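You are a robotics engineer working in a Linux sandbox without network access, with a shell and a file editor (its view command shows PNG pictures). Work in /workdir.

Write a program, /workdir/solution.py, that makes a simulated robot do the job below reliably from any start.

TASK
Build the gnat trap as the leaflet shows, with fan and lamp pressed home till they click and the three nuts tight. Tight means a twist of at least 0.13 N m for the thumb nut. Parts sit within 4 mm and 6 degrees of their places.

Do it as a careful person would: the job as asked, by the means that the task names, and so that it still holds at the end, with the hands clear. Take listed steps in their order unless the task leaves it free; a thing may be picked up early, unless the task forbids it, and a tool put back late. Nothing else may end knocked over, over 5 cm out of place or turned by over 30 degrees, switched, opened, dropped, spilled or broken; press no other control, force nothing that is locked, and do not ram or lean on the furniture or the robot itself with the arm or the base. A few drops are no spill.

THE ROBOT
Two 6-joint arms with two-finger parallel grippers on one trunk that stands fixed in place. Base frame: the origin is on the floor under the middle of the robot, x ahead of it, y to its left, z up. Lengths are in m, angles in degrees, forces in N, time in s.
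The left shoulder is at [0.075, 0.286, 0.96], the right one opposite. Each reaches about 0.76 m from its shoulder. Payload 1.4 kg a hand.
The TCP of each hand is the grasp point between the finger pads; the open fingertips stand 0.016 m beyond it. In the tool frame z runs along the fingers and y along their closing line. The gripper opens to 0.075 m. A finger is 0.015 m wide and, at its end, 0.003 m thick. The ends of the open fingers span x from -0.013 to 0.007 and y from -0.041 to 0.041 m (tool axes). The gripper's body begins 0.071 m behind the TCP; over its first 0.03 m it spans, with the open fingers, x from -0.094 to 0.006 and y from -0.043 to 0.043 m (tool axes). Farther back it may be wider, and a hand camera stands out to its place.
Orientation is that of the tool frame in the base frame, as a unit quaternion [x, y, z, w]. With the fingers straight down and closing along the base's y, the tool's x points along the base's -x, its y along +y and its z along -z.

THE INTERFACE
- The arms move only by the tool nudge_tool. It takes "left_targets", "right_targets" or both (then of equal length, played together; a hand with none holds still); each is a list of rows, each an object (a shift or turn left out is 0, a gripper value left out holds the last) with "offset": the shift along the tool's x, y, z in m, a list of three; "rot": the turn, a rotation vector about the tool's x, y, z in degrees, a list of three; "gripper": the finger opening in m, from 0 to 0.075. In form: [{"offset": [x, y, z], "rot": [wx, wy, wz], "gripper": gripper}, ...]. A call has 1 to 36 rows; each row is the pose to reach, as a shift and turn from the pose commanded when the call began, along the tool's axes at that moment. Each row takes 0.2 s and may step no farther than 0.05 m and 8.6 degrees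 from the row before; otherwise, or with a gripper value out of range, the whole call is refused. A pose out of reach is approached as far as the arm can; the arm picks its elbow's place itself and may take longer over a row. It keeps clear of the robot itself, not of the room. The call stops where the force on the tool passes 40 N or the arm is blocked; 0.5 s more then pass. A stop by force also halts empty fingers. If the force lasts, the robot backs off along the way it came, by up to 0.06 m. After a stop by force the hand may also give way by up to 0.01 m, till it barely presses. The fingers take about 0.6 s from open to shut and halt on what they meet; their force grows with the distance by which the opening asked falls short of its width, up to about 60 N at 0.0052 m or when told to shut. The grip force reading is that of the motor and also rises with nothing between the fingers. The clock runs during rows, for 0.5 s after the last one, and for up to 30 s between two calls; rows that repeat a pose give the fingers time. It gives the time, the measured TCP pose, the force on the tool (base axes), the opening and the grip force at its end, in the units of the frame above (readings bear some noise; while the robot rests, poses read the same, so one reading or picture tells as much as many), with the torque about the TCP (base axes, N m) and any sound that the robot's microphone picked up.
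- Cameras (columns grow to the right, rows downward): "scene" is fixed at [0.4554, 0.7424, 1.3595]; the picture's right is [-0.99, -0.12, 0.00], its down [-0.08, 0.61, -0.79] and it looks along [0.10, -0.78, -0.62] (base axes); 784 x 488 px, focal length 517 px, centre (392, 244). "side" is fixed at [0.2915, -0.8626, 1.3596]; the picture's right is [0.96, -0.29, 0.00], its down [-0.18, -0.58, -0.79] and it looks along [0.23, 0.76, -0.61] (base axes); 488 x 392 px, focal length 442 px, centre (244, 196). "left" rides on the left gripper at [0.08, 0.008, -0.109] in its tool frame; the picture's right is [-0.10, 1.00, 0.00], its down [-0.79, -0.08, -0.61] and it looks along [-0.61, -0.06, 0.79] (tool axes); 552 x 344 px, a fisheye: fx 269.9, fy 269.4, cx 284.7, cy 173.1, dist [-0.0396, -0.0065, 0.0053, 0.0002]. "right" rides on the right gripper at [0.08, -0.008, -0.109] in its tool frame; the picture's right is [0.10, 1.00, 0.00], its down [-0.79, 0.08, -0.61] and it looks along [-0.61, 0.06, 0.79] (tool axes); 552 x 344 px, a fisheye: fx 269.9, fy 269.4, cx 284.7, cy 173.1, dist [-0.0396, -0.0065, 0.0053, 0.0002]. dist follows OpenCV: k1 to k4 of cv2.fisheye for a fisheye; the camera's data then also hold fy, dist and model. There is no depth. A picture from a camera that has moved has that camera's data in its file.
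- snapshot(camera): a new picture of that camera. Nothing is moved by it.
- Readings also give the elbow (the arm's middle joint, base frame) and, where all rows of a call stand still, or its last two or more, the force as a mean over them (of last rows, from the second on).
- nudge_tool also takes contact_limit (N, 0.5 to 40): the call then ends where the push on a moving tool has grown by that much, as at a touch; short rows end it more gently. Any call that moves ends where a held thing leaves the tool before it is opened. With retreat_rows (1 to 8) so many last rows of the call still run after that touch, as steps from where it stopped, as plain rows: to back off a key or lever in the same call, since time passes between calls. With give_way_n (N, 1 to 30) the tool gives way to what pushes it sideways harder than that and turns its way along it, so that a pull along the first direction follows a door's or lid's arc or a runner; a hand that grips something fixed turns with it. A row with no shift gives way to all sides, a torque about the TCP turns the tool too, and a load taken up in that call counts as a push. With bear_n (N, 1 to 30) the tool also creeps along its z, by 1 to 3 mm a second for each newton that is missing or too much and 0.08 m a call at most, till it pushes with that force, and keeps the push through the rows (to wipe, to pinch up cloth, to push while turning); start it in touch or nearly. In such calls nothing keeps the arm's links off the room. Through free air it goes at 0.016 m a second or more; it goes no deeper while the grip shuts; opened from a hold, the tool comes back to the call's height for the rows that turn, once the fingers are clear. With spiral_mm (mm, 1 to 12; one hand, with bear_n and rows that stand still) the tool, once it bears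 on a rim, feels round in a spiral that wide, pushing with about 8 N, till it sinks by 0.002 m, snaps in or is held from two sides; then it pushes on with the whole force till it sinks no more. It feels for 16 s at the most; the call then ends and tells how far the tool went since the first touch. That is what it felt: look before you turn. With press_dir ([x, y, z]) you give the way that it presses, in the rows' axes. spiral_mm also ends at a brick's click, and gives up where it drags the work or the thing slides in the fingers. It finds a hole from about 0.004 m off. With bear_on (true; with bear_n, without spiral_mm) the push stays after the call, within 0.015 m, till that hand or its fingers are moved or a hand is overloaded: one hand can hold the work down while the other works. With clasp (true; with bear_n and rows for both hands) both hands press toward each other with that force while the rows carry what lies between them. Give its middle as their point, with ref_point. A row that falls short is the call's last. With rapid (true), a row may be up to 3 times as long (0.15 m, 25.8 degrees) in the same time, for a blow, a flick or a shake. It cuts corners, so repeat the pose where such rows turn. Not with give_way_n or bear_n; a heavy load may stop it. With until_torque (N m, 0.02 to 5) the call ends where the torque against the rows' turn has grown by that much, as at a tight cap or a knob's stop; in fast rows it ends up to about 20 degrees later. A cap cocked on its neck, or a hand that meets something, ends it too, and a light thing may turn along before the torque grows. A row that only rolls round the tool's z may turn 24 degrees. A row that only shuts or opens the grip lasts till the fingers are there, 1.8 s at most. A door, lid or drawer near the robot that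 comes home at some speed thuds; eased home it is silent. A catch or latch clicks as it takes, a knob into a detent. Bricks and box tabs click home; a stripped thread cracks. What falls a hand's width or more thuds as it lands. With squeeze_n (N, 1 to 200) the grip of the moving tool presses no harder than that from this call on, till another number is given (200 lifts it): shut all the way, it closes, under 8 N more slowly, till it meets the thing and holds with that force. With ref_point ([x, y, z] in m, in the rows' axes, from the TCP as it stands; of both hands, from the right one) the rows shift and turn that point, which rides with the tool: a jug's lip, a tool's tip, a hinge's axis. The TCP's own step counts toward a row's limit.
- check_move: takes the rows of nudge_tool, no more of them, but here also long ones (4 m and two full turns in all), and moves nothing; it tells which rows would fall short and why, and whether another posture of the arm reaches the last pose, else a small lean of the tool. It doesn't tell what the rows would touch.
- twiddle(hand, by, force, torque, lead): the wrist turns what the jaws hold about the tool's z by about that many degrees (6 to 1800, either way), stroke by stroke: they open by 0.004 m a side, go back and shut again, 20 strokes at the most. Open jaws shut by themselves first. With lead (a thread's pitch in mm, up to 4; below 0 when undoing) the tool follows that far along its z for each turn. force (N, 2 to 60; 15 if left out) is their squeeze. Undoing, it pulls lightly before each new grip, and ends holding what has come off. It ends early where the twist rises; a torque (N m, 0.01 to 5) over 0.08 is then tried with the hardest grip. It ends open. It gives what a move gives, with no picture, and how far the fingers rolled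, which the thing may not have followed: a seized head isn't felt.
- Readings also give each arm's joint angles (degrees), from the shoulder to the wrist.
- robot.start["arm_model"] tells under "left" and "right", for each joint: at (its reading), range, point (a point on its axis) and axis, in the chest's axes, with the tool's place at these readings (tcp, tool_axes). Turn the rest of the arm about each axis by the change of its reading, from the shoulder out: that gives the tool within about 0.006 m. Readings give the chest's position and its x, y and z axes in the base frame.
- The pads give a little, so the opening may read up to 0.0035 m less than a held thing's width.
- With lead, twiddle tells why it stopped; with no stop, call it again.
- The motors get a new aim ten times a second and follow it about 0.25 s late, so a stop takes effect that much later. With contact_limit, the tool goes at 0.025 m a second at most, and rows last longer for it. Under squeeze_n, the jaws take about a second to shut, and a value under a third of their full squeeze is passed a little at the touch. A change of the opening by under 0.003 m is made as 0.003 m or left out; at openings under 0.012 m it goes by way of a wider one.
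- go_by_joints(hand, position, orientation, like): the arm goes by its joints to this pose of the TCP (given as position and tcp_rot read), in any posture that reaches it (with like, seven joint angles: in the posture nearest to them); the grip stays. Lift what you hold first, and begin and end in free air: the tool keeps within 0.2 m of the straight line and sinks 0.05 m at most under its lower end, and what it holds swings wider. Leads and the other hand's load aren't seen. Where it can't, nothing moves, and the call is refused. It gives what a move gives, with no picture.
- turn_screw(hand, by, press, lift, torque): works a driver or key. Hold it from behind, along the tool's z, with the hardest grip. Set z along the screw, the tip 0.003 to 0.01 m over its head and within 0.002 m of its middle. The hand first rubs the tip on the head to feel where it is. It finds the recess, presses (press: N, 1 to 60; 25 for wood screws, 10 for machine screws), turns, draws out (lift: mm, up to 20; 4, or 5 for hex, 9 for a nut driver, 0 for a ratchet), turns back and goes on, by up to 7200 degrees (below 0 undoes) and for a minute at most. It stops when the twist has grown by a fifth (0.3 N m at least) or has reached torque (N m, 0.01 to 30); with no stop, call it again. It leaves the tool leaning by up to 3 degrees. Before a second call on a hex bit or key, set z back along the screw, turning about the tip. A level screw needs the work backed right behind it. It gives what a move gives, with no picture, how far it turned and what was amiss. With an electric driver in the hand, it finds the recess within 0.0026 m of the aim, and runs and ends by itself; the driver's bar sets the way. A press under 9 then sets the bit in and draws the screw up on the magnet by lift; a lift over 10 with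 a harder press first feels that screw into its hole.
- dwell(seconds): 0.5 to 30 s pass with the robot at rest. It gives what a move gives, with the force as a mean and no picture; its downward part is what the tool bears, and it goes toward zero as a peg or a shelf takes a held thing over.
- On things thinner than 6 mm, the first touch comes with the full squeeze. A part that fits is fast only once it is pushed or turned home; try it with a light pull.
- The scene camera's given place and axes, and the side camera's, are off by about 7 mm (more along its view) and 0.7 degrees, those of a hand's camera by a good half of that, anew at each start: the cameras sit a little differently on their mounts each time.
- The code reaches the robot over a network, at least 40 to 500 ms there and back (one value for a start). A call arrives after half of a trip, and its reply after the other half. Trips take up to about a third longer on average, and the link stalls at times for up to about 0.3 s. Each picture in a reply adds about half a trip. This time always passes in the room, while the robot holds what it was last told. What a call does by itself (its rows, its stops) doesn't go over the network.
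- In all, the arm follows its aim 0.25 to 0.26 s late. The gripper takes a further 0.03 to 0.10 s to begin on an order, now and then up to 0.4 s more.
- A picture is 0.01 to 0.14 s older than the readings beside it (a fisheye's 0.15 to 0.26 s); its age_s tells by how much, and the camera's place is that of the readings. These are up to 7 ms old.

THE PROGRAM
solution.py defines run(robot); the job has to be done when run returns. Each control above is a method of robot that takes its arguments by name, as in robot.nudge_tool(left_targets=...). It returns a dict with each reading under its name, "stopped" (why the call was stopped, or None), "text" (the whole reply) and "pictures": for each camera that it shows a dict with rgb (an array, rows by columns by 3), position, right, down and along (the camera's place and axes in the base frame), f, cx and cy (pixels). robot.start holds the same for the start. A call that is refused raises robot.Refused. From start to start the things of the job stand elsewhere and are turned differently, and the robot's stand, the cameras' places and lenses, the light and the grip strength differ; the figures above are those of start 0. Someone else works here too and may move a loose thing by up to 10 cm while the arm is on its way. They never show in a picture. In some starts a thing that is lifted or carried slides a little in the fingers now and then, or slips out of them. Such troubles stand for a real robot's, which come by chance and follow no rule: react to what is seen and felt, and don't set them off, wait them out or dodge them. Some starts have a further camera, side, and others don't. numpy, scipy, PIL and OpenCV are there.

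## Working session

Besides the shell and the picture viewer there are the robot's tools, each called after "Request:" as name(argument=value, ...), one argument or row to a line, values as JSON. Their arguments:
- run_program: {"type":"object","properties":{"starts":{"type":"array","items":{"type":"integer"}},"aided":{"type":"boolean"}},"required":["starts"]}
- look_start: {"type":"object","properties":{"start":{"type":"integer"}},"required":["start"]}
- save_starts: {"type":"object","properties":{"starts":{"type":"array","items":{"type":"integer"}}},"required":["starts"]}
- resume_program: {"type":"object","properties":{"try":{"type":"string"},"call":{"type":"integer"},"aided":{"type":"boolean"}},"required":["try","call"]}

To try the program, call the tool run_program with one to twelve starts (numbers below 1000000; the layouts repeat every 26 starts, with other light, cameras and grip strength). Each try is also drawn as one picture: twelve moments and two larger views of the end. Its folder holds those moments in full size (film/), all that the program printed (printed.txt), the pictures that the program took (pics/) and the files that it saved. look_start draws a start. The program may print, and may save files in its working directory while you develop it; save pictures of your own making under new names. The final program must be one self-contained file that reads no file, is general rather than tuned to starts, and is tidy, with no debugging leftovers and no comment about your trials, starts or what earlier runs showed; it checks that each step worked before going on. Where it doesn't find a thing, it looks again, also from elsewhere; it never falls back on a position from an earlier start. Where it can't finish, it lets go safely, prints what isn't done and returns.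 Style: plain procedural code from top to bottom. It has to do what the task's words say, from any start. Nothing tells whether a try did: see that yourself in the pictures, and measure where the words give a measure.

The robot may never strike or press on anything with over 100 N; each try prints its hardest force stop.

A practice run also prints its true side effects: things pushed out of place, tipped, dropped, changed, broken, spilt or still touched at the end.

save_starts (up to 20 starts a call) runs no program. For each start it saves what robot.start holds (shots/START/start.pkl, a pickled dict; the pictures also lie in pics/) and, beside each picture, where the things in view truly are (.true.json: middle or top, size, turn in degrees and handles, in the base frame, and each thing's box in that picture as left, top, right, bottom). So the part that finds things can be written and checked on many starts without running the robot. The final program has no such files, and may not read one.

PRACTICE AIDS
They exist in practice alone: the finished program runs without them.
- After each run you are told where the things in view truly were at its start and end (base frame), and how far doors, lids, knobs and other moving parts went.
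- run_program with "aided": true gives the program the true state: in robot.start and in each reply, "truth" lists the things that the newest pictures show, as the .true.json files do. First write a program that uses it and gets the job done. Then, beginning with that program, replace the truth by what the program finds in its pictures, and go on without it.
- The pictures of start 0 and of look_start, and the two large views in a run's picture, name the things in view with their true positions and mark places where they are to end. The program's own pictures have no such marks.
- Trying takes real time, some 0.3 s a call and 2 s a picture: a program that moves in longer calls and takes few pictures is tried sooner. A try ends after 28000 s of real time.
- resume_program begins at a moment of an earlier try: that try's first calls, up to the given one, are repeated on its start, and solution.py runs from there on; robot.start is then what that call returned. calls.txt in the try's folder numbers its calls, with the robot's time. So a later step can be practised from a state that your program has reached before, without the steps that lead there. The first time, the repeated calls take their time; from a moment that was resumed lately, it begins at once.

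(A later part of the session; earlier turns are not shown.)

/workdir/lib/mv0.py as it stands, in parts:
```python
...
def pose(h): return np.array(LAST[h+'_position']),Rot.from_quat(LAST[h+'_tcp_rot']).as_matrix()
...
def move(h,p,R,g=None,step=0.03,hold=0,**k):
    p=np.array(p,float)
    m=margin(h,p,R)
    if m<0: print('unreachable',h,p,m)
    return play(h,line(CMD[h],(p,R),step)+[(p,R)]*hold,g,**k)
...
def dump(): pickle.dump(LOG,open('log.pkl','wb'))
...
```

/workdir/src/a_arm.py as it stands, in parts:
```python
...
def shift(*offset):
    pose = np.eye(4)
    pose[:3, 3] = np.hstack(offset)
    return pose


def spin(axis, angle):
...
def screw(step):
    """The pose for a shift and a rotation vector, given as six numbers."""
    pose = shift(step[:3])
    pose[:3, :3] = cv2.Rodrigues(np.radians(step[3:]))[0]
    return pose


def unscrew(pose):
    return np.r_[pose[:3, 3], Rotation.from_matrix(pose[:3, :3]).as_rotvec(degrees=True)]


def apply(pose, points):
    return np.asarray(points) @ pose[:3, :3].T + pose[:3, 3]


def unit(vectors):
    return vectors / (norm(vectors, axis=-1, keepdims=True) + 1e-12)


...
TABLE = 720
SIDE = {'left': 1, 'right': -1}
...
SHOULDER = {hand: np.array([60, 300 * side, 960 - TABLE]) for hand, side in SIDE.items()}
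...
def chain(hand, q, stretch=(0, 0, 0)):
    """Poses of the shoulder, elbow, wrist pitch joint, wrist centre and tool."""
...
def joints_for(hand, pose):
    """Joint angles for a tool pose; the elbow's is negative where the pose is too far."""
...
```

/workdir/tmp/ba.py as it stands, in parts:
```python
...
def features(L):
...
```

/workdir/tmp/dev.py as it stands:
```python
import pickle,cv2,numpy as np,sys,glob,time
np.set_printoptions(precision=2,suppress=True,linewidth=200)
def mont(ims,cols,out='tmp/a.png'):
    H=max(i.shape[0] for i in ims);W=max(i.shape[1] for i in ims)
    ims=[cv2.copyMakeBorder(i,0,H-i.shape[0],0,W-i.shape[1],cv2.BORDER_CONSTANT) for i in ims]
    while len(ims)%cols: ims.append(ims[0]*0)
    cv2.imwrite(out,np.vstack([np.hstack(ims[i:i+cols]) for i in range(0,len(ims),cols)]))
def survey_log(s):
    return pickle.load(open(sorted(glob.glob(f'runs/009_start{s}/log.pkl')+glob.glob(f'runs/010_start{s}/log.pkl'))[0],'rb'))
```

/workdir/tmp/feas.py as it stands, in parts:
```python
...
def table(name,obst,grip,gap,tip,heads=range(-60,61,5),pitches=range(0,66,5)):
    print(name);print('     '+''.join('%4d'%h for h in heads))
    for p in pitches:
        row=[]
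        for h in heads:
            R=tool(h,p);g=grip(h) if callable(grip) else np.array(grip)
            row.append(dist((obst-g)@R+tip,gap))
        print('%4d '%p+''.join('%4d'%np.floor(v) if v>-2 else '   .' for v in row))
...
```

View /workdir/tmp/a.png

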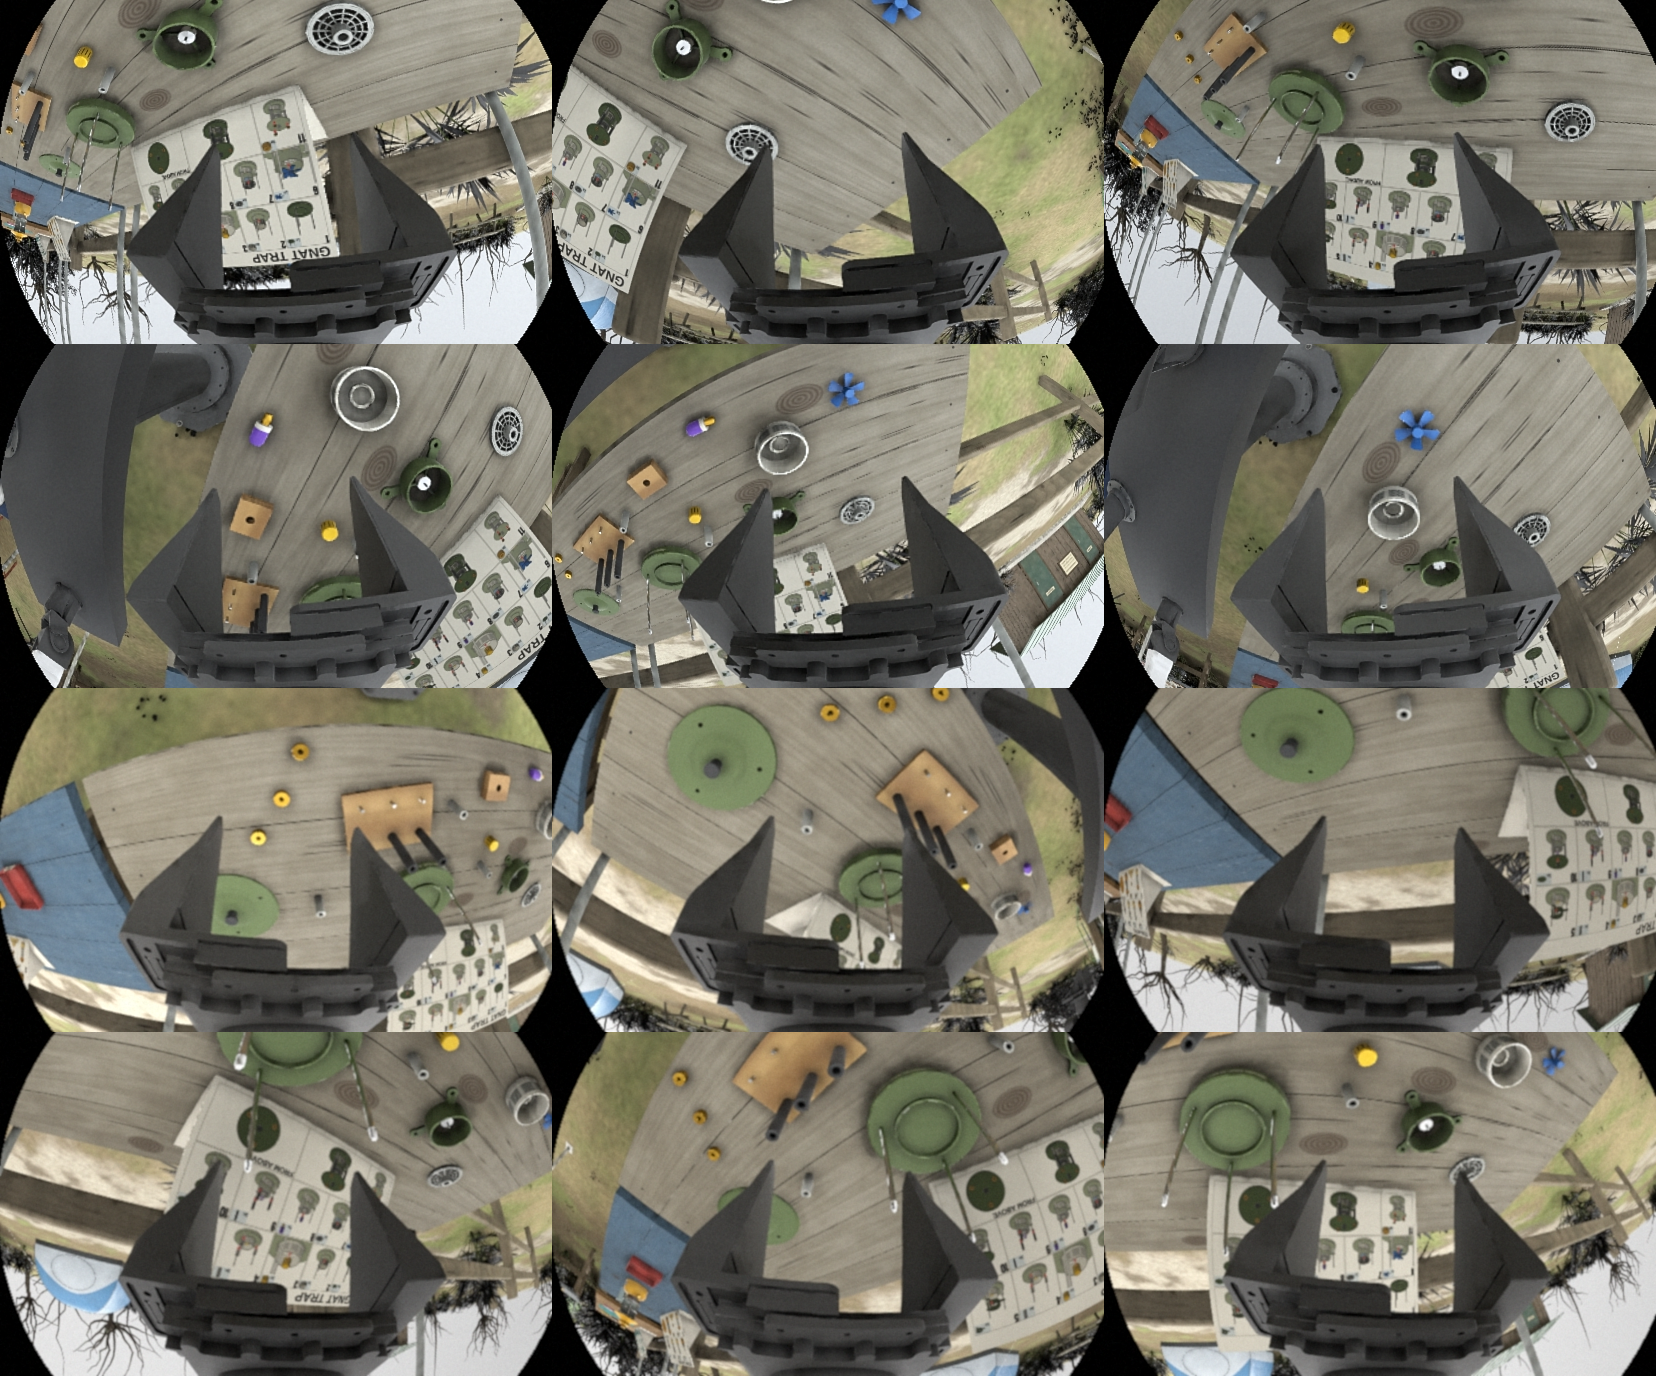

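```bash
cd /workdir; cat > src/b_cal.py <<'E'
# ------------------------------------------------------------------------------- true hand poses

# An arm's errors: joint offsets, joint flex under weight, the shoulder's pose, link lengths,
# the camera's mount, and the joints' play, which changes with every move.
OFFSET, FLEX, STAND, STRETCH = slice(0, 6), slice(6, 10), slice(10, 16), slice(16, 19)
MOUNT, PLAY, ERRORS = slice(19, 25), slice(25, 31), 31
ERROR_SPREAD = np.r_[[2] * 6, 0.1, 0.15, 0.4, 0.4, 5, 5, 8, 0.8, 0.8, 0.1, 0.002, 0.002, 0.002,
                     3, 3, 3, 0.5, 0.5, 0.5, [0.12] * 6]
CAMERA = {hand: shift(79.7, 8 * side, -108.9) @ spin(Z, 5.6 * side) @ spin(Y, -37.72)
          @ spin(Z, 90) for hand, side in SIDE.items()}


def true_hand(hand, q, errors):
    """The tool's true pose at these joint readings."""
    *joints, tool = chain(hand, q)
    masses = [(1.4, (joints[0] + joints[1])[:3, 3] / 2), (1, (joints[1] + joints[2])[:3, 3] / 2),
              (0.5, joints[2][:3, 3]), (0.4, joints[3][:3, 3]), (0.7, apply(tool, [-35, 0, -110]))]
    axes = [joints[0][:3, Y]] * 3 + [joints[3][:3, X] * SIDE[hand]]
    q = q + errors[OFFSET] + errors[PLAY]
    for i, (joint, axis, first) in enumerate(zip(joints, axes, (0, 1, 3, 4))):
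        lever = sum(mass * (place - joint[:3, 3]) for mass, place in masses[first:])
        q[i + 1] += errors[FLEX][i] * (lever[X] * axis[Y] - lever[Y] * axis[X]) / 100
    stand = shift(SHOULDER[hand]) @ screw(errors[STAND]) @ shift(-SHOULDER[hand])
    return stand @ chain(hand, q, errors[STRETCH])[-1]


def true_camera(hand, q, errors):
    return true_hand(hand, q, errors) @ CAMERA[hand] @ screw(errors[MOUNT])


def sensitivity(place, hand, q, errors):
    """How the hand or camera moves in the world for a unit of each error."""
    back = inv(place(hand, q, errors))
    return np.array([unscrew(place(hand, q, errors + step) @ back)
                     for step in np.eye(ERRORS) * 1e-5]).T / 1e-5


def project(lens, points):
    """Pixels of points given in the camera's frame."""
    across = norm(points[..., :2], axis=-1, keepdims=True) + 1e-9
    angle = np.arctan2(across, points[..., 2:])
    angle = angle * np.polyval([*lens['dist'][::-1], 1], np.minimum(angle, 1.4) ** 2)
    return points[..., :2] / across * angle * [lens['f'], lens['fy']] + [lens['cx'], lens['cy']]


def rays(lens, pixels):
    flat = (pixels - [lens['cx'], lens['cy']]) / [lens['f'], lens['fy']]
    angle = bent = norm(flat, axis=-1, keepdims=True)
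    for _ in range(6):
        angle = bent / np.polyval([*lens['dist'][::-1], 1], angle ** 2)
    return np.concatenate([unit(flat) * np.sin(angle), np.cos(angle)], -1)


def feature_matches(views):
    """For all matched features: the two views' numbers and the two rays."""
    sift = cv2.SIFT_create(1200, contrastThreshold=0.015, enable_precise_upscale=True)
    found, matches = [], []
    for i, view in enumerate(views):
        points, looks = sift.detectAndCompute(cv2.cvtColor(view['rgb'], cv2.COLOR_RGB2GRAY),
                                              view['free'])
        small = np.array([point.size < 12 for point in points])
        ray = rays(view, np.array([point.pt for point in points]))[small]
        looks = np.sqrt(looks / looks.sum(1, keepdims=True))[small]
        for j, (other_ray, other_looks) in enumerate(found):
            unlike = 1 - looks @ other_looks.T
            best = unlike.argmin(1)
            first, second = np.partition(unlike, 1, axis=1)[:, :2].T
            good = (unlike.argmin(0)[best] == np.arange(len(best))) & (first < 0.6 * second)
            matches += [(i, j, a, b) for a, b in zip(ray[good], other_ray[best[good]])]
        found.append((ray, looks))
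    return [np.array(column) for column in zip(*matches)]


def mismatch(eye_a, ray_a, eye_b, ray_b):
    """In pixels: by how much two rays miss each other, and how far they meet off the table."""
    normal_a, normal_b = np.cross(eye_a - eye_b, ray_a), np.cross(eye_a - eye_b, ray_b)
    miss = (normal_a * ray_b).sum(1) / np.sqrt((normal_a ** 2 + normal_b ** 2).sum(1))
    down_a, down_b = np.maximum(-ray_a[:, 2:], 0.05), np.maximum(-ray_b[:, 2:], 0.05)
    apart = eye_a + ray_a * eye_a[:, 2:] / down_a - eye_b - ray_b * eye_b[:, 2:] / down_b
    along = (apart * unit(np.cross(normal_a, [0, 0, 1]))).sum(1)
    off = along / np.hypot(eye_a[:, 2:] / down_a ** 2, eye_b[:, 2:] / down_b ** 2)[:, 0]
    return 270 * np.r_[miss, np.where(np.minimum(down_a, down_b)[:, 0] > 0.4, off, 1)]


def calibrate(views):
    """Finds both arms' errors from features seen in several views, and each view's pose.

    Gives the errors, their covariance and the number of matches that agree.
    """
    first, second, ray_a, ray_b = feature_matches(views)
    spread = np.r_[ERROR_SPREAD, ERROR_SPREAD, np.tile(ERROR_SPREAD[PLAY], len(views))]
    slots = [np.r_[np.arange(PLAY.start) + ERRORS * (view['hand'] == 'right'),
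                   np.arange(6) + 2 * ERRORS + 6 * i] for i, view in enumerate(views)]
    errors, rows = np.zeros(len(spread)), np.arange(2 * len(first))
    for turn, width in enumerate(np.r_[np.geomspace(25, 0.6, 18), [0.6] * 6]):
        if turn % 6 == 0:
            effect = np.zeros((len(views), 6, len(spread)))
            for view, slot, block in zip(views, slots, effect):
                block[:, slot] = sensitivity(true_camera, view['hand'], view['q'], errors[slot])
        for view, slot in zip(views, slots):
            view['pose'] = true_camera(view['hand'], view['q'], errors[slot])
        poses = np.array([view['pose'] for view in views])

        def seen(number, ray, step=np.zeros(6)):
            moved = (screw(step) @ poses)[number]
            return moved[:, :3, 3], np.einsum('nij,nj->ni', moved[:, :3, :3], ray)

        a, b = seen(first, ray_a), seen(second, ray_b)
        miss = mismatch(*a, *b)
        slope = np.zeros((len(rows), len(views), 6))
        for k, step in enumerate(np.eye(6) * 1e-4):
            slope[rows, np.tile(first, 2), k] = mismatch(*seen(first, ray_a, step), *b) - miss
            slope[rows, np.tile(second, 2), k] = mismatch(*a, *seen(second, ray_b, step)) - miss
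        weight = 1 / (1 + (miss / width) ** 2) ** 2
        weight[len(first):] *= weight[:len(first)] * (0.5 if width < 5 else 0.01)
        slope = slope.reshape(len(rows), -1) / 1e-4
        weighted, flat = slope.T * weight / (0.3 + width ** 2), effect.reshape(-1, len(spread))
        covariance = inv(flat.T @ (weighted @ slope) @ flat + np.diag(spread ** -2.0))
        errors -= covariance @ (flat.T @ (weighted @ miss) + errors / spread ** 2)
    global DBG; DBG = errors, miss, weight
    return errors[:2 * ERRORS], covariance[:2 * ERRORS, :2 * ERRORS], (weight > 0.3).sum()


E
cat >> tmp/dev.py <<'E'
def load(*parts):
    import __main__
    for p in parts: exec(compile(open(f'src/{p}.py').read(),f'src/{p}.py','exec'),__main__.__dict__)
def raw_views(L):
    import __main__ as m
    V=[]
    for e in L:
        c=e['pic'];P=m.shift(np.multiply(c['position'],1000)-[0,0,720]);P[:3,:3]=m.Rotation.from_matrix(np.array([c['right'],c['down'],c['along']]).T).as_matrix()
        V.append(dict(c,hand=e['h'],read=P,q=m.joints_for(e['h'],P@m.inv(m.CAMERA[e['h']])),gap=e['read'][e['h']+'_finger_gap']*1000))
    return V
E
cat > tmp/t.py <<'E'
import sys;sys.path.insert(0,'tmp')
from dev import *
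load('a_arm','b_cal')
A={'left':[],'right':[]}
for s in range(12):
    L,T=survey_log(s)
    for e,v in zip(L,raw_views(L)):
        h=e['h'];P=shift(np.multiply(e['read'][h+'_position'],1000)-[0,0,TABLE]);P[:3,:3]=Rotation.from_quat(e['read'][h+'_tcp_rot']).as_matrix()
        A[h].append(unscrew(inv(P@CAMERA[h])@v['read']))
for h in A:
    a=np.array(A[h]);print(h,a.mean(0),a.std(0));print(a.reshape(12,9,6).mean(1)[:5])
E
python3 tmp/t.py
```

```text
left [-0.2  -0.52 -0.35 -0.03  0.01  0.01] [0.7  0.46 0.48 0.08 0.08 0.07]
[[-0.02  0.11  0.09 -0.07 -0.05 -0.01]
 [-0.46 -0.67 -0.74  0.01 -0.   -0.02]
 [-0.92 -0.64 -0.6   0.02  0.    0.  ]
 [ 0.44 -0.39 -0.29 -0.02  0.08  0.01]
 [-1.08 -0.67 -0.4  -0.    0.13 -0.  ]]
right [ 0.19 -0.45 -0.46 -0.04 -0.01  0.  ] [0.67 0.49 0.47 0.08 0.08 0.06]
[[ 0.28  0.04  0.01 -0.05 -0.08 -0.01]
 [-0.1  -0.53 -0.62  0.02  0.    0.01]
 [-0.47 -0.57 -0.63  0.01  0.02  0.  ]
 [ 0.92 -0.85 -0.5  -0.05  0.04 -0.01]
 [-0.59 -0.64 -0.58 -0.05  0.1  -0.  ]]
```

```bash
cd /workdir; cat >> tmp/t.py <<'E'
for h in A:
    a=np.array(A[h]).reshape(12,9,6);print(a.std(1).mean(0))
E
python3 tmp/t.py | tail -2
python3 - <<'E'
import re
s=open('/workdir/tmp/dev.py').read()
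i=s.index('def raw_views')
s=s[:i]+'''def raw_views(L):
    import __main__ as m
    V=[]
    for e in L:
        h=e['h'];P=m.shift(np.multiply(e['read'][h+'_position'],1000)-[0,0,720]);P[:3,:3]=m.Rotation.from_quat(e['read'][h+'_tcp_rot']).as_matrix()
        V.append(dict(e['pic'],hand=h,q=m.joints_for(h,P),gap=e['read'][h+'_finger_gap']*1000))
    return V
'''
open('/workdir/tmp/dev.py','w').write(s)
E
cat > tmp/t.py <<'E'
import sys;sys.path.insert(0,'tmp')
from dev import *
load('a_arm','b_cal')
for s in eval(sys.argv[1]):
    L,T=survey_log(s);V=raw_views(L)
    for h in SIDE:
        st=np.array([cv2.cvtColor(v['rgb'],cv2.COLOR_RGB2GRAY) for v in V if v['hand']==h])
        m=cv2.erode((np.percentile(st,80,axis=0)>95).astype(np.uint8),np.ones((9,9),np.uint8))
        for v in V:
            if v['hand']==h: v['free']=m
    t=time.time();x,C,n=calibrate(V);e,miss,w=DBG;N=len(miss)//2
    print(s,'t %.1f'%(time.time()-t),N,'inl',(w[:N]>.3).sum(),(w[N:]>.15).sum(),'med',np.median(abs(miss[:N][w[:N]>.1])).round(2),'play',e[62:].reshape(-1,6).std(0))
    for o in (0,31): print('   ',x[o:o+6],x[o+6:o+10],x[o+10:o+16],x[o+16:o+19]*1e3,x[o+19:o+25])
    pickle.dump((V,x,C,T),open(f'tmp/cal{s}.pkl','wb'))
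print(np.sqrt(np.diag(C))[:31])
E
python3 tmp/t.py "range(4)"
```

```text
[0.33 0.31 0.32 0.06 0.04 0.05]
[0.31 0.33 0.32 0.05 0.06 0.05]
0 t 3.3 4894 inl 2838 136 med 0.17 play [0.08 0.02 0.03 0.03 0.05 0.05]
    [-1.11  0.46 -0.04  3.27  0.92  2.68] [0.04 0.05 0.37 0.14] [ 1.18 -0.22  0.03  0.42  0.25  0.  ] [-0.31  0.07 -0.16] [  3.41  -0.07 -11.17  -0.51   0.39  -0.18]
    [ 0.88  0.34  0.4  -0.16  0.36 -1.16] [0.05 0.03 0.23 0.24] [-1.18  0.22 -3.16  0.39 -0.12  0.  ] [ 0.32  0.07 -0.01] [ 2.4   2.89 -0.98  0.19  0.54  0.14]
1 t 2.5 4470 inl 2742 101 med 0.16 play [0.06 0.02 0.02 0.02 0.05 0.04]
    [-0.4  -0.28  0.17  0.48 -0.13  0.78] [0.06 0.04 0.26 0.22] [ 0.01 -0.82 -1.69  0.38  0.1   0.  ] [ 0.13 -0.03 -0.03] [ 4.83 -1.67 -5.55 -0.24  0.37 -0.16]
    [-0.37 -0.11  0.23 -0.04 -1.23  0.41] [0.04 0.03 0.26 0.19] [-0.01  0.82 -4.76  0.31  0.4  -0.  ] [-0.02  0.05  0.01] [ 1.43  1.82  1.78 -0.35  0.02 -0.07]
2 t 2.7 5038 inl 2926 168 med 0.16 play [0.07 0.02 0.02 0.02 0.05 0.04]
    [ 0.39 -0.12 -0.28  0.43  1.44 -1.6 ] [0.05 0.03 0.22 0.13] [-0.38 -1.23 -0.83 -0.15  0.22 -0.  ] [ 0.21  0.22 -0.01] [ 1.28  0.43 -2.97 -0.53  0.36  0.3 ]
    [-0.24 -0.06  0.29  0.34 -0.23  2.85] [0.04 0.05 0.33 0.26] [ 0.38  1.23 -0.09  0.06  0.09 -0.  ] [-0.25  0.06  0.01] [ 1.08  2.2   1.3   0.31 -0.04  0.11]
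3 t 2.9 5153 inl 2817 155 med 0.16 play [0.08 0.03 0.03 0.03 0.05 0.05]
    [ 0.45  0.8  -0.7   0.76 -0.77 -1.89] [0.05 0.02 0.22 0.2 ] [-0.97 -0.66  0.55  0.14 -0.49 -0.  ] [ 0.21  0.33 -0.05] [ 0.75  2.78 -4.02  0.1   0.26  0.3 ]
    [-1.18 -0.1   0.08  2.44  0.3   0.98] [0.04 0.08 0.42 0.32] [ 0.97  0.66  2.2   0.03  0.43 -0.  ] [-0.14  0.16 -0.18] [-1.81  5.62 -4.94 -0.11  0.15  0.32]
[0.63 0.36 1.01 0.81 0.13 0.47 0.03 0.13 0.24 0.36 4.76 3.69 4.12 0.19 0.25 0.1  0.   0.   0.   1.07 1.15 0.91 0.09 0.29 0.37 0.12 0.12 0.12 0.12 0.12 0.12]
```

```bash
cd /workdir; cat > tmp/t2.py <<'E'
import sys;sys.path.insert(0,'tmp')
from dev import *
load('a_arm','b_cal')
V,x,C,T=pickle.load(open('tmp/cal0.pkl','rb'))
i,j,a,b=feature_matches(V);P=np.array([v['pose'] for v in V])
ea,eb=P[i,:3,3],P[j,:3,3];a=np.einsum('nij,nj->ni',P[i,:3,:3],a);b=np.einsum('nij,nj->ni',P[j,:3,:3],b)
m=mismatch(ea,a,eb,b);N=len(i);ok=abs(m[:N])<.7
n=np.cross(a,b);t=(np.cross(eb-ea,b)*n).sum(1)/(n*n).sum(1);Xw=ea+a*t[:,None]
print(np.histogram(Xw[ok,2],np.arange(-20,21,2))[0]);print(np.histogram(Xw[ok,2],np.arange(-800,400,100))[0]);print(np.histogram(m[N:][ok],np.arange(-10,11,1))[0])
im=np.zeros((800,1600,3),np.uint8)
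for p in Xw[ok]:
    c=(0,255,0) if abs(p[2])<4 else (0,0,255) if p[2]>0 else (255,0,0)
    if abs(p).max()<3000: cv2.circle(im,(int(800-p[1]),int(1000-p[0])),2,c,-1)
cv2.imwrite('tmp/a.png',im[::2,::2])
E
python3 tmp/t2.py
```

```text
[ 5  9  7 13 22 30 22 32 31 44 38 27 30 26 15 42 19 28 20 13]
[  90   46   30   30   37   24   10  274 1132 1114   89]
[  9  19  30  35  24  33  52  48 103 182 129  58  16  12   7   2   3   2   2   1]
```

```bash
cd /workdir; cat > tmp/t2.py <<'E'
import sys;sys.path.insert(0,'tmp')
from dev import *
load('a_arm','b_cal')
def ortho(v,pose,sc=1.25,z=0):
    g=np.dstack(np.broadcast_arrays(np.arange(220,860,sc)[:,None],np.arange(-750,750,sc)[None],z))
    P=apply(inv(pose),g);uv=project(v,P).astype(np.float32)
    free=cv2.remap(v['free'],uv,None,cv2.INTER_NEAREST)*(norm(P,axis=2)<520)
    return g,uv,free.astype(np.uint8)
def feature_matches(views):
    sift=cv2.SIFT_create(1500,contrastThreshold=0.005,edgeThreshold=EDGE,enable_precise_upscale=True)
    found,matches=[],[];ims=[]
    for i,view in enumerate(views):
        pose=true_camera(view['hand'],view['q'],np.zeros(31))
        g,uv,free=ortho(view,pose)
        im=cv2.remap(cv2.cvtColor(view['rgb'],cv2.COLOR_RGB2GRAY),uv,None,cv2.INTER_CUBIC).astype(np.float32)
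        im=cv2.GaussianBlur(im,(0,0),BL);im=im-cv2.GaussianBlur(im,(0,0),8);im=np.clip(128+50*im/np.sqrt(cv2.GaussianBlur(im*im,(0,0),8)+4),0,255).astype(np.uint8)
        ims.append(im*free)
        points,looks=sift.detectAndCompute(im,free)
        pt=np.array([p.pt for p in points]);W=np.c_[220+pt[:,1]*1.25,-750+pt[:,0]*1.25,0*pt[:,0]];ray=unit(apply(inv(pose),W))
        looks=np.sqrt(looks/looks.sum(1,keepdims=True))
        for j,(other_ray,other_looks,W2) in enumerate(found):
            unlike=1-looks@other_looks.T+(norm(W[:,None,:2]-W2[None,:,:2],axis=2)>90)
            best=unlike.argmin(1);first,second=np.partition(unlike,1,axis=1)[:,:2].T
            good=(unlike.argmin(0)[best]==np.arange(len(best)))&(first<0.6*second)&(first<.15)
            matches+=[(i,j,a,b) for a,b in zip(ray[good],other_ray[best[good]])]
        found.append((ray,looks,W))
    mont([ims[3],ims[13]],1)
    return [np.array(c) for c in zip(*matches)]
for EDGE,BL in ((10,.7),):
  for s in (0,3):
    V,x,C,T=pickle.load(open(f'tmp/cal{s}.pkl','rb'))
    t=time.time();x,C,n=calibrate(V);e,miss,w=DBG;N=len(miss)//2
    print(s,'t %.1f'%(time.time()-t),N,'inl',(w[:N]>.3).sum(),(w[N:]>.15).sum(),'med',np.median(abs(miss[:N][w[:N]>.1])).round(2),'play',e[62:].reshape(-1,6).std(0))
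    print(np.histogram(miss[N:][w[:N]>.2],np.arange(-5,5.1,.5))[0])
    for o in (0,31): print('   ',x[o:o+6],x[o+6:o+10],x[o+10:o+16],x[o+16:o+19]*1e3,x[o+19:o+25])
    print(np.sqrt(np.diag(C))[:31])
E
python3 tmp/t2.py
```

```text
0 t 6.4 1308 inl 616 273 med 0.21 play [0.07 0.02 0.03 0.02 0.03 0.04]
[  5  11  11   8   3  16  21  44  78 152 151  66  23   8   5   2   1   0   0   1]
    [-1.06  0.74  0.14  2.67  0.78  2.53] [0.04 0.08 0.45 0.08] [ 1.06  1.78  3.44  0.25 -0.83  0.  ] [-0.31  0.01 -0.14] [ 3.04 -0.09 -9.87 -0.37  0.41 -0.13]
    [ 0.72 -0.52  0.29  0.04  0.34 -1.32] [0.02 0.04 0.21 0.05] [-1.06 -1.78  0.03 -0.01 -0.21  0.  ] [ 0.13 -0.07 -0.03] [ 1.99  0.7  -2.2   0.08  0.59  0.21]
[0.68 0.9  1.22 1.05 0.15 0.48 0.04 0.14 0.28 0.38 4.77 4.11 5.59 0.28 0.38 0.1  0.   0.   0.   1.33 1.65 1.49 0.14 0.31 0.38 0.12 0.12 0.12 0.12 0.12 0.12]
3 t 7.0 1947 inl 1133 647 med 0.19 play [0.06 0.02 0.03 0.04 0.03 0.04]
[  8   7   7  24  17  21  23  57 111 365 349  95  37  14   3   4   1   2   1   0]
    [ 0.23  0.65 -0.24  0.2  -0.84 -1.99] [0.05 0.04 0.29 0.09] [-0.89 -0.02  0.43 -0.02 -1.12 -0.  ] [ 0.16  0.14 -0.08] [ 0.41  3.05 -3.72  0.17  0.27  0.34]
    [-1.27  0.64  0.13  2.13  0.14  0.91] [0.01 0.05 0.45 0.17] [ 0.89  0.02  2.67  0.18 -0.39 -0.  ] [ 0.01  0.09 -0.11] [-0.92  4.21 -5.52 -0.18 -0.02  0.12]
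[0.66 0.78 1.16 0.99 0.15 0.47 0.04 0.14 0.27 0.38 4.77 3.89 5.16 0.21 0.24 0.1  0.   0.   0.   1.21 1.58 1.4  0.12 0.3  0.38 0.12 0.12 0.12 0.12 0.12 0.12]
```

View /workdir/tmp/a.png

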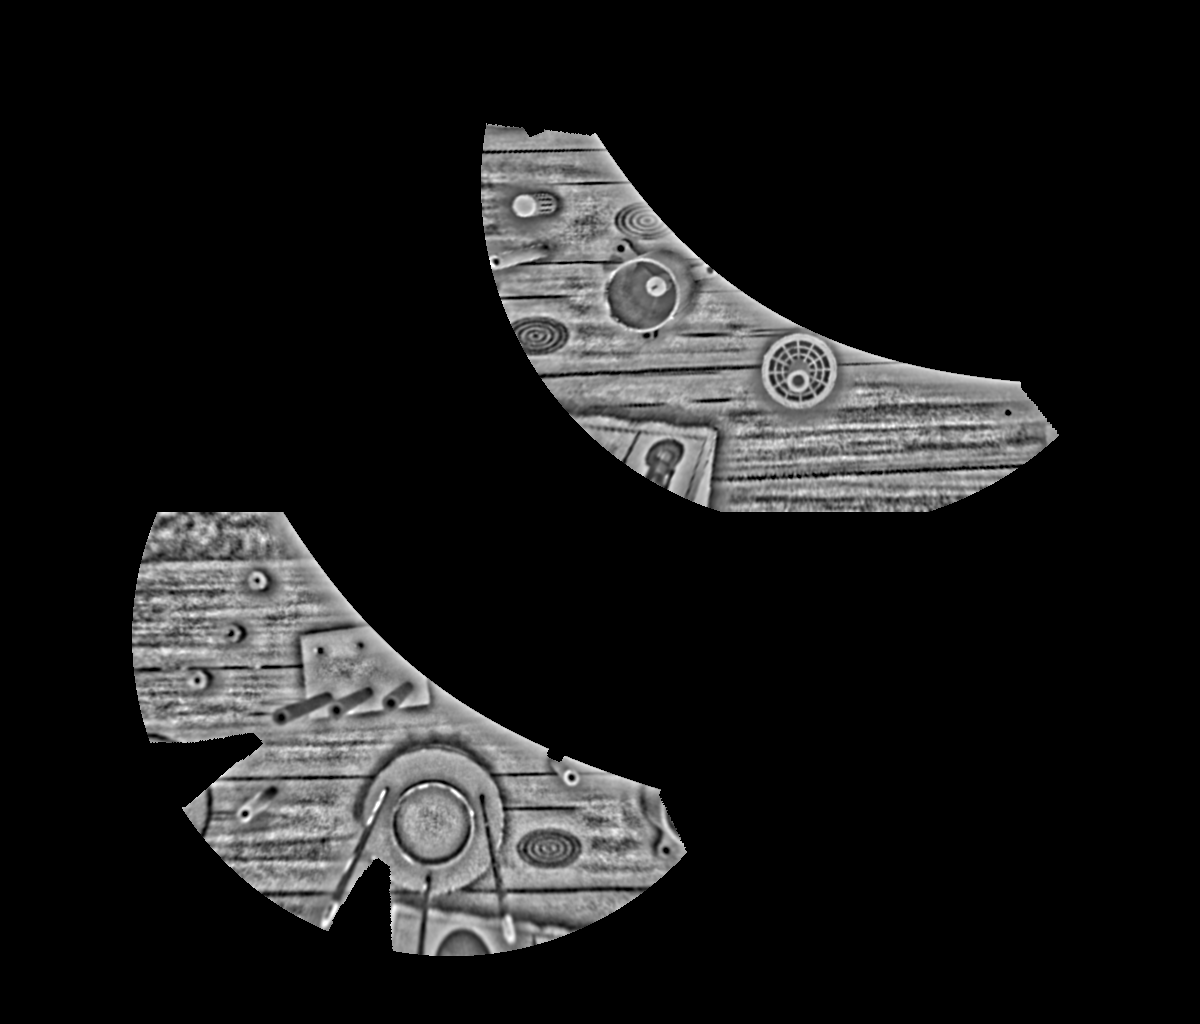

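```bash
cd /workdir; python3 - <<'E'
s=open('src/b_cal.py').read()
i=s.index('def feature_matches');j=s.index('def mismatch')
s=s[:i]+'''def features(view, pixels):
    """Rays and looks of the features in a picture that is resampled at these pixels."""
    pixels = pixels.astype(np.float32)
    grey = cv2.remap(view['rgb'].mean(2), pixels, None, cv2.INTER_CUBIC)
    grey = cv2.GaussianBlur(grey, (0, 0), 0.7) - cv2.GaussianBlur(grey, (0, 0), 8)
    grey = 128 + 50 * grey / np.sqrt(cv2.GaussianBlur(grey ** 2, (0, 0), 8) + 4)
    sift = cv2.SIFT_create(1500, contrastThreshold=0.005, enable_precise_upscale=True)
    points, looks = sift.detectAndCompute(grey.clip(0, 255).astype(np.uint8),
                                          cv2.remap(view['free'], pixels, None, cv2.INTER_NEAREST))
    spots = cv2.remap(pixels, np.float32([[point.pt for point in points]]), None, cv2.INTER_LINEAR)
    return rays(view, spots[0].astype(float)), np.sqrt(looks / looks.sum(1, keepdims=True))


def table_grid(step, height=0):
    along, across = np.arange(220, 860, step), np.arange(-750, 750, step)
    return np.dstack(np.broadcast_arrays(along[:, None], across, height))


def feature_matches(views):
    """For all matched features: the two views' numbers and the two rays."""
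    matches = []
    for flatten in (False, True):
        found = []
        for i, view in enumerate(views):
            if flatten:
                table = apply(inv(view['pose']), table_grid(1.25))
                pixels = np.where(norm(table, axis=2, keepdims=True) < 520, project(view, table), -9)
            else:
                pixels = np.dstack(np.indices(view['free'].shape)[::-1])
            ray, looks = features(view, pixels)
            for j, (other_ray, other_looks) in enumerate(found):
                unlike = 1 - looks @ other_looks.T
                best = unlike.argmin(1)
                first, second = np.partition(unlike, 1, axis=1)[:, :2].T
                good = (unlike.argmin(0)[best] == np.arange(len(best))) & (first < 0.6 * second)
                matches += [(i, j, a, b) for a, b in zip(ray[good], other_ray[best[good]])]
            found.append((ray, looks))
    return [np.array(column) for column in zip(*matches)]


'''+s[j:]
s=s.replace("(0.5 if width < 5 else 0.01)","0.5")
open('src/b_cal.py','w').write(s)
E
cat > tmp/t.py <<'E'
import sys;sys.path.insert(0,'tmp')
from dev import *
load('a_arm','b_cal')
for s in eval(sys.argv[1]):
    L,T=survey_log(s);V=raw_views(L)
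    for h in SIDE:
        st=np.array([cv2.cvtColor(v['rgb'],cv2.COLOR_RGB2GRAY) for v in V if v['hand']==h])
        m=cv2.erode((np.percentile(st,80,axis=0)>95).astype(np.uint8),np.ones((9,9),np.uint8))
        for v in V:
            if v['hand']==h: v['free']=m;v['pose']=true_camera(h,v['q'],np.zeros(31))
    t=time.time();x,C,n=calibrate(V);e,miss,w=DBG;N=len(miss)//2
    print(s,'t %.1f'%(time.time()-t),N,'inl',(w[:N]>.3).sum(),(w[N:]>.15).sum(),'med',np.median(abs(miss[:N][w[:N]>.1])).round(2),'play',e[62:].reshape(-1,6).std(0))
    for o in (0,31): print('   ',x[o:o+6],x[o+6:o+10],x[o+10:o+16],x[o+16:o+19]*1e3,x[o+19:o+25])
    pickle.dump((V,x,C,T),open(f'tmp/cal{s}.pkl','wb'))
print(np.sqrt(np.diag(C))[:31])
E
python3 tmp/t.py "range(12)"
python3 - <<'E'
import sys;sys.path.insert(0,'tmp')
from dev import *
ims=[]
for s in (0,3,5):
    L,T=survey_log(s)
    for k in (0,9):
        im=np.median([e['pic']['rgb'][110:290,100:460,::-1] for e in L[k:k+9]],0)
        ims.append(cv2.resize((255*np.clip(im/170,0,1)**.7).astype(np.uint8),None,fx=2.3,fy=2.3,interpolation=cv2.INTER_CUBIC))
mont(ims,2)
E
```

```text
0 t 11.6 6822 inl 3331 541 med 0.2 play [0.09 0.02 0.02 0.04 0.05 0.05]
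    [-1.08  0.4  -0.12  3.42  0.89  2.72] [0.04 0.04 0.39 0.18] [ 1.2  -1.21  0.21  0.14 -0.3   0.  ] [-0.16  0.35 -0.21] [  3.34   0.36 -11.92  -0.55   0.4   -0.17]
    [ 0.93  0.51  0.04  0.15  0.4  -1.13] [0.04 0.02 0.25 0.29] [-1.2   1.21  0.68  0.08 -0.68  0.  ] [ 0.23 -0.12 -0.09] [ 2.51  2.5  -1.57  0.15  0.58  0.17]
1 t 10.0 5253 inl 2784 358 med 0.18 play [0.06 0.02 0.02 0.02 0.06 0.04]
    [-0.45 -0.08  0.19  0.35 -0.11  0.8 ] [0.05 0.04 0.34 0.26] [ 0.1   0.43 -3.22 -0.03 -0.85  0.  ] [ 0.03 -0.15 -0.08] [ 4.77 -2.33 -5.78 -0.31  0.32 -0.19]
    [-0.27  0.15  0.06 -0.07 -1.23  0.41] [0.04 0.02 0.28 0.19] [-0.1  -0.43 -2.19 -0.12 -0.47 -0.  ] [0.03 0.05 0.02] [ 1.49  1.54  1.56 -0.44  0.02 -0.07]
2 t 12.2 7487 inl 3721 770 med 0.17 play [0.07 0.02 0.02 0.03 0.05 0.04]
    [ 0.44 -0.13 -0.17  0.25  1.42 -1.6 ] [0.06 0.03 0.26 0.12] [-0.42 -0.54 -3.17 -0.18 -0.46 -0.  ] [ 0.22 -0.1  -0.08] [ 1.29  0.46 -2.98 -0.54  0.35  0.29]
    [-0.27 -0.04  0.31  0.31 -0.25  2.9 ] [0.04 0.04 0.25 0.28] [ 0.42  0.54 -2.69  0.03 -0.58 -0.  ] [ 0.23  0.   -0.02] [ 1.31  2.14  0.78  0.28 -0.08  0.06]
3 t 11.8 8541 inl 4284 1242 med 0.18 play [0.09 0.03 0.03 0.03 0.05 0.05]
    [ 0.42  0.72 -0.4   0.49 -0.75 -1.88] [0.05 0.03 0.24 0.18] [-0.96 -1.63 -3.91  0.13 -1.4  -0.  ] [ 0.34  0.35 -0.05] [ 0.83  3.68 -4.64  0.1   0.21  0.24]
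    [-1.19 -0.06  0.33  2.2   0.29  0.97] [0.03 0.08 0.52 0.32] [ 0.96  1.63 -1.44 -0.01 -0.48 -0.  ] [-0.13  0.3  -0.21] [-1.79  6.27 -5.25 -0.08  0.12  0.3 ]
4 t 12.3 8554 inl 4511 923 med 0.17 play [0.07 0.03 0.02 0.03 0.05 0.05]
    [ 0.77  0.16 -0.54 -1.36 -0.76 -0.63] [ 0.04 -0.    0.31  0.25] [-1.31 -0.09 -5.06 -0.06 -0.8  -0.  ] [0.13 0.41 0.03] [ 8.07  1.78  1.03 -0.16  0.42 -0.24]
    [-1.43  0.37  0.48  1.11 -0.16  1.33] [0.04 0.07 0.29 0.24] [ 1.31  0.09 -2.89  0.08 -1.03 -0.  ] [-0.25 -0.17 -0.12] [ 0.21 -1.16 -6.76  0.48  0.08  0.17]
5 t 13.3 8749 inl 4827 1605 med 0.16 play [0.07 0.02 0.02 0.04 0.05 0.05]
    [ 1.89  0.03 -0.29 -0.48  1.93 -0.47] [0.05 0.01 0.18 0.1 ] [-2.   -1.03 -3.72 -0.24 -0.6  -0.  ] [0.34 0.19 0.07] [ 3.66  2.06  2.98  0.32 -0.05 -0.27]
    [-1.47  0.18  0.88  2.97  0.95  1.39] [0.04 0.05 0.34 0.23] [ 2.    1.03 -3.42  0.01 -0.78 -0.  ] [-0.29 -0.05  0.01] [ 0.04 -0.66 -3.69 -0.13  0.21  0.28]
6 t 13.3 8324 inl 4374 1163 med 0.17 play [0.06 0.02 0.02 0.03 0.06 0.07]
    [ 1.11  0.08 -0.58 -3.19  0.65  0.07] [0.05 0.01 0.12 0.23] [-1.47 -1.56 -3.98 -0.07 -0.83 -0.  ] [-0.11  0.43 -0.  ] [-0.79  0.08  2.24 -0.28  0.22  0.23]
    [-1.36  0.04  0.21 -0.37  0.02 -0.51] [0.03 0.04 0.34 0.36] [ 1.48  1.56 -1.97 -0.03 -0.67 -0.  ] [-0.09  0.05 -0.04] [ 1.34  0.93 -3.28 -0.03 -0.23 -0.31]
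7 t 13.1 8191 inl 4096 1018 med 0.18 play [0.07 0.03 0.02 0.03 0.06 0.06]
    [ 0.06 -0.07  0.27 -0.25 -1.3  -0.04] [0.05 0.03 0.38 0.24] [-0.28 -1.59 -3.61  0.12 -0.95 -0.  ] [0.42 0.12 0.03] [-0.79  2.54 -1.4   0.2   0.03  0.09]
    [-0.4  -0.12  0.75  0.98  1.52  1.17] [0.05 0.04 0.36 0.25] [ 0.28  1.59 -3.26  0.09 -0.77 -0.  ] [-0.34 -0.04  0.03] [ 2.54 -1.95 -1.41 -0.02 -0.02 -0.11]
8 t 10.8 6985 inl 3249 694 med 0.18 play [0.08 0.02 0.03 0.03 0.05 0.05]
    [ 1.16  0.2  -1.82 -3.36 -2.84  2.04] [0.03 0.   0.2  0.23] [-1.97  1.57 -5.45  0.28 -0.41 -0.  ] [-0.48  0.1  -0.19] [-1.54  0.64 -6.58 -0.06 -0.48 -0.42]
    [-2.15 -0.26  0.17  0.46 -0.16 -3.21] [0.02 0.04 0.37 0.23] [ 1.97 -1.57 -1.    0.08 -0.02 -0.01] [ 0.28  0.35 -0.02] [-1.46  4.22 -1.78 -0.26  0.18 -0.01]
9 t 9.2 8713 inl 4477 1658 med 0.17 play [0.07 0.02 0.02 0.04 0.07 0.06]
    [ 0.99  0.43 -0.73 -1.59  0.83 -0.18] [0.05 0.01 0.31 0.28] [-1.55 -1.82 -3.78 -0.06 -1.01 -0.  ] [ 0.17 -0.07 -0.07] [-2.9  -1.6  -5.69 -0.26  0.03  0.24]
    [-1.6   0.37  0.61  0.2  -1.45 -4.36] [0.03 0.03 0.32 0.32] [ 1.55  1.82 -2.43 -0.11 -1.04 -0.  ] [ 0.18 -0.03  0.06] [ 2.04  2.08  4.72  0.28 -0.03 -0.53]
10 t 7.2 3970 inl 2278 410 med 0.17 play [0.07 0.02 0.03 0.03 0.04 0.06]
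    [-1.79  0.44  0.46  3.07  0.01  2.2 ] [0.05 0.06 0.32 0.17] [ 1.99 -0.85 -1.58  0.2  -0.8   0.  ] [ 0.1   0.43 -0.02] [-1.13  3.57 -0.05 -0.25 -0.32 -0.33]
    [ 1.54  0.2  -0.31 -0.75  1.13  1.99] [0.03 0.02 0.24 0.22] [-1.99  0.85 -2.77 -0.   -0.73  0.  ] [-0.16  0.06  0.02] [ 3.86  2.16  1.69 -0.21  0.2   0.01]
11 t 9.3 8587 inl 4770 1010 med 0.18 play [0.07 0.02 0.02 0.05 0.06 0.04]
    [-0.06  0.05 -0.07  0.76  0.36 -2.14] [ 0.04 -0.    0.49  0.22] [-0.29 -0.24 -2.32  0.01 -0.5   0.  ] [0.35 0.12 0.07] [ 0.8  -1.08 -1.22 -0.03 -0.25 -0.09]
    [-0.55 -0.06  0.01  0.47 -0.99  3.14] [0.04 0.04 0.19 0.27] [ 0.29  0.24  0.17 -0.1  -0.17 -0.  ] [ 0.04 -0.51 -0.09] [-1.43 -0.26 -1.35 -0.41  0.08  0.42]
[0.63 0.31 0.97 0.76 0.13 0.46 0.03 0.13 0.22 0.36 4.76 3.62 3.72 0.14 0.17 0.1  0.   0.   0.   1.06 0.99 0.72 0.08 0.29 0.37 0.12 0.12 0.12 0.12 0.12 0.12]
```

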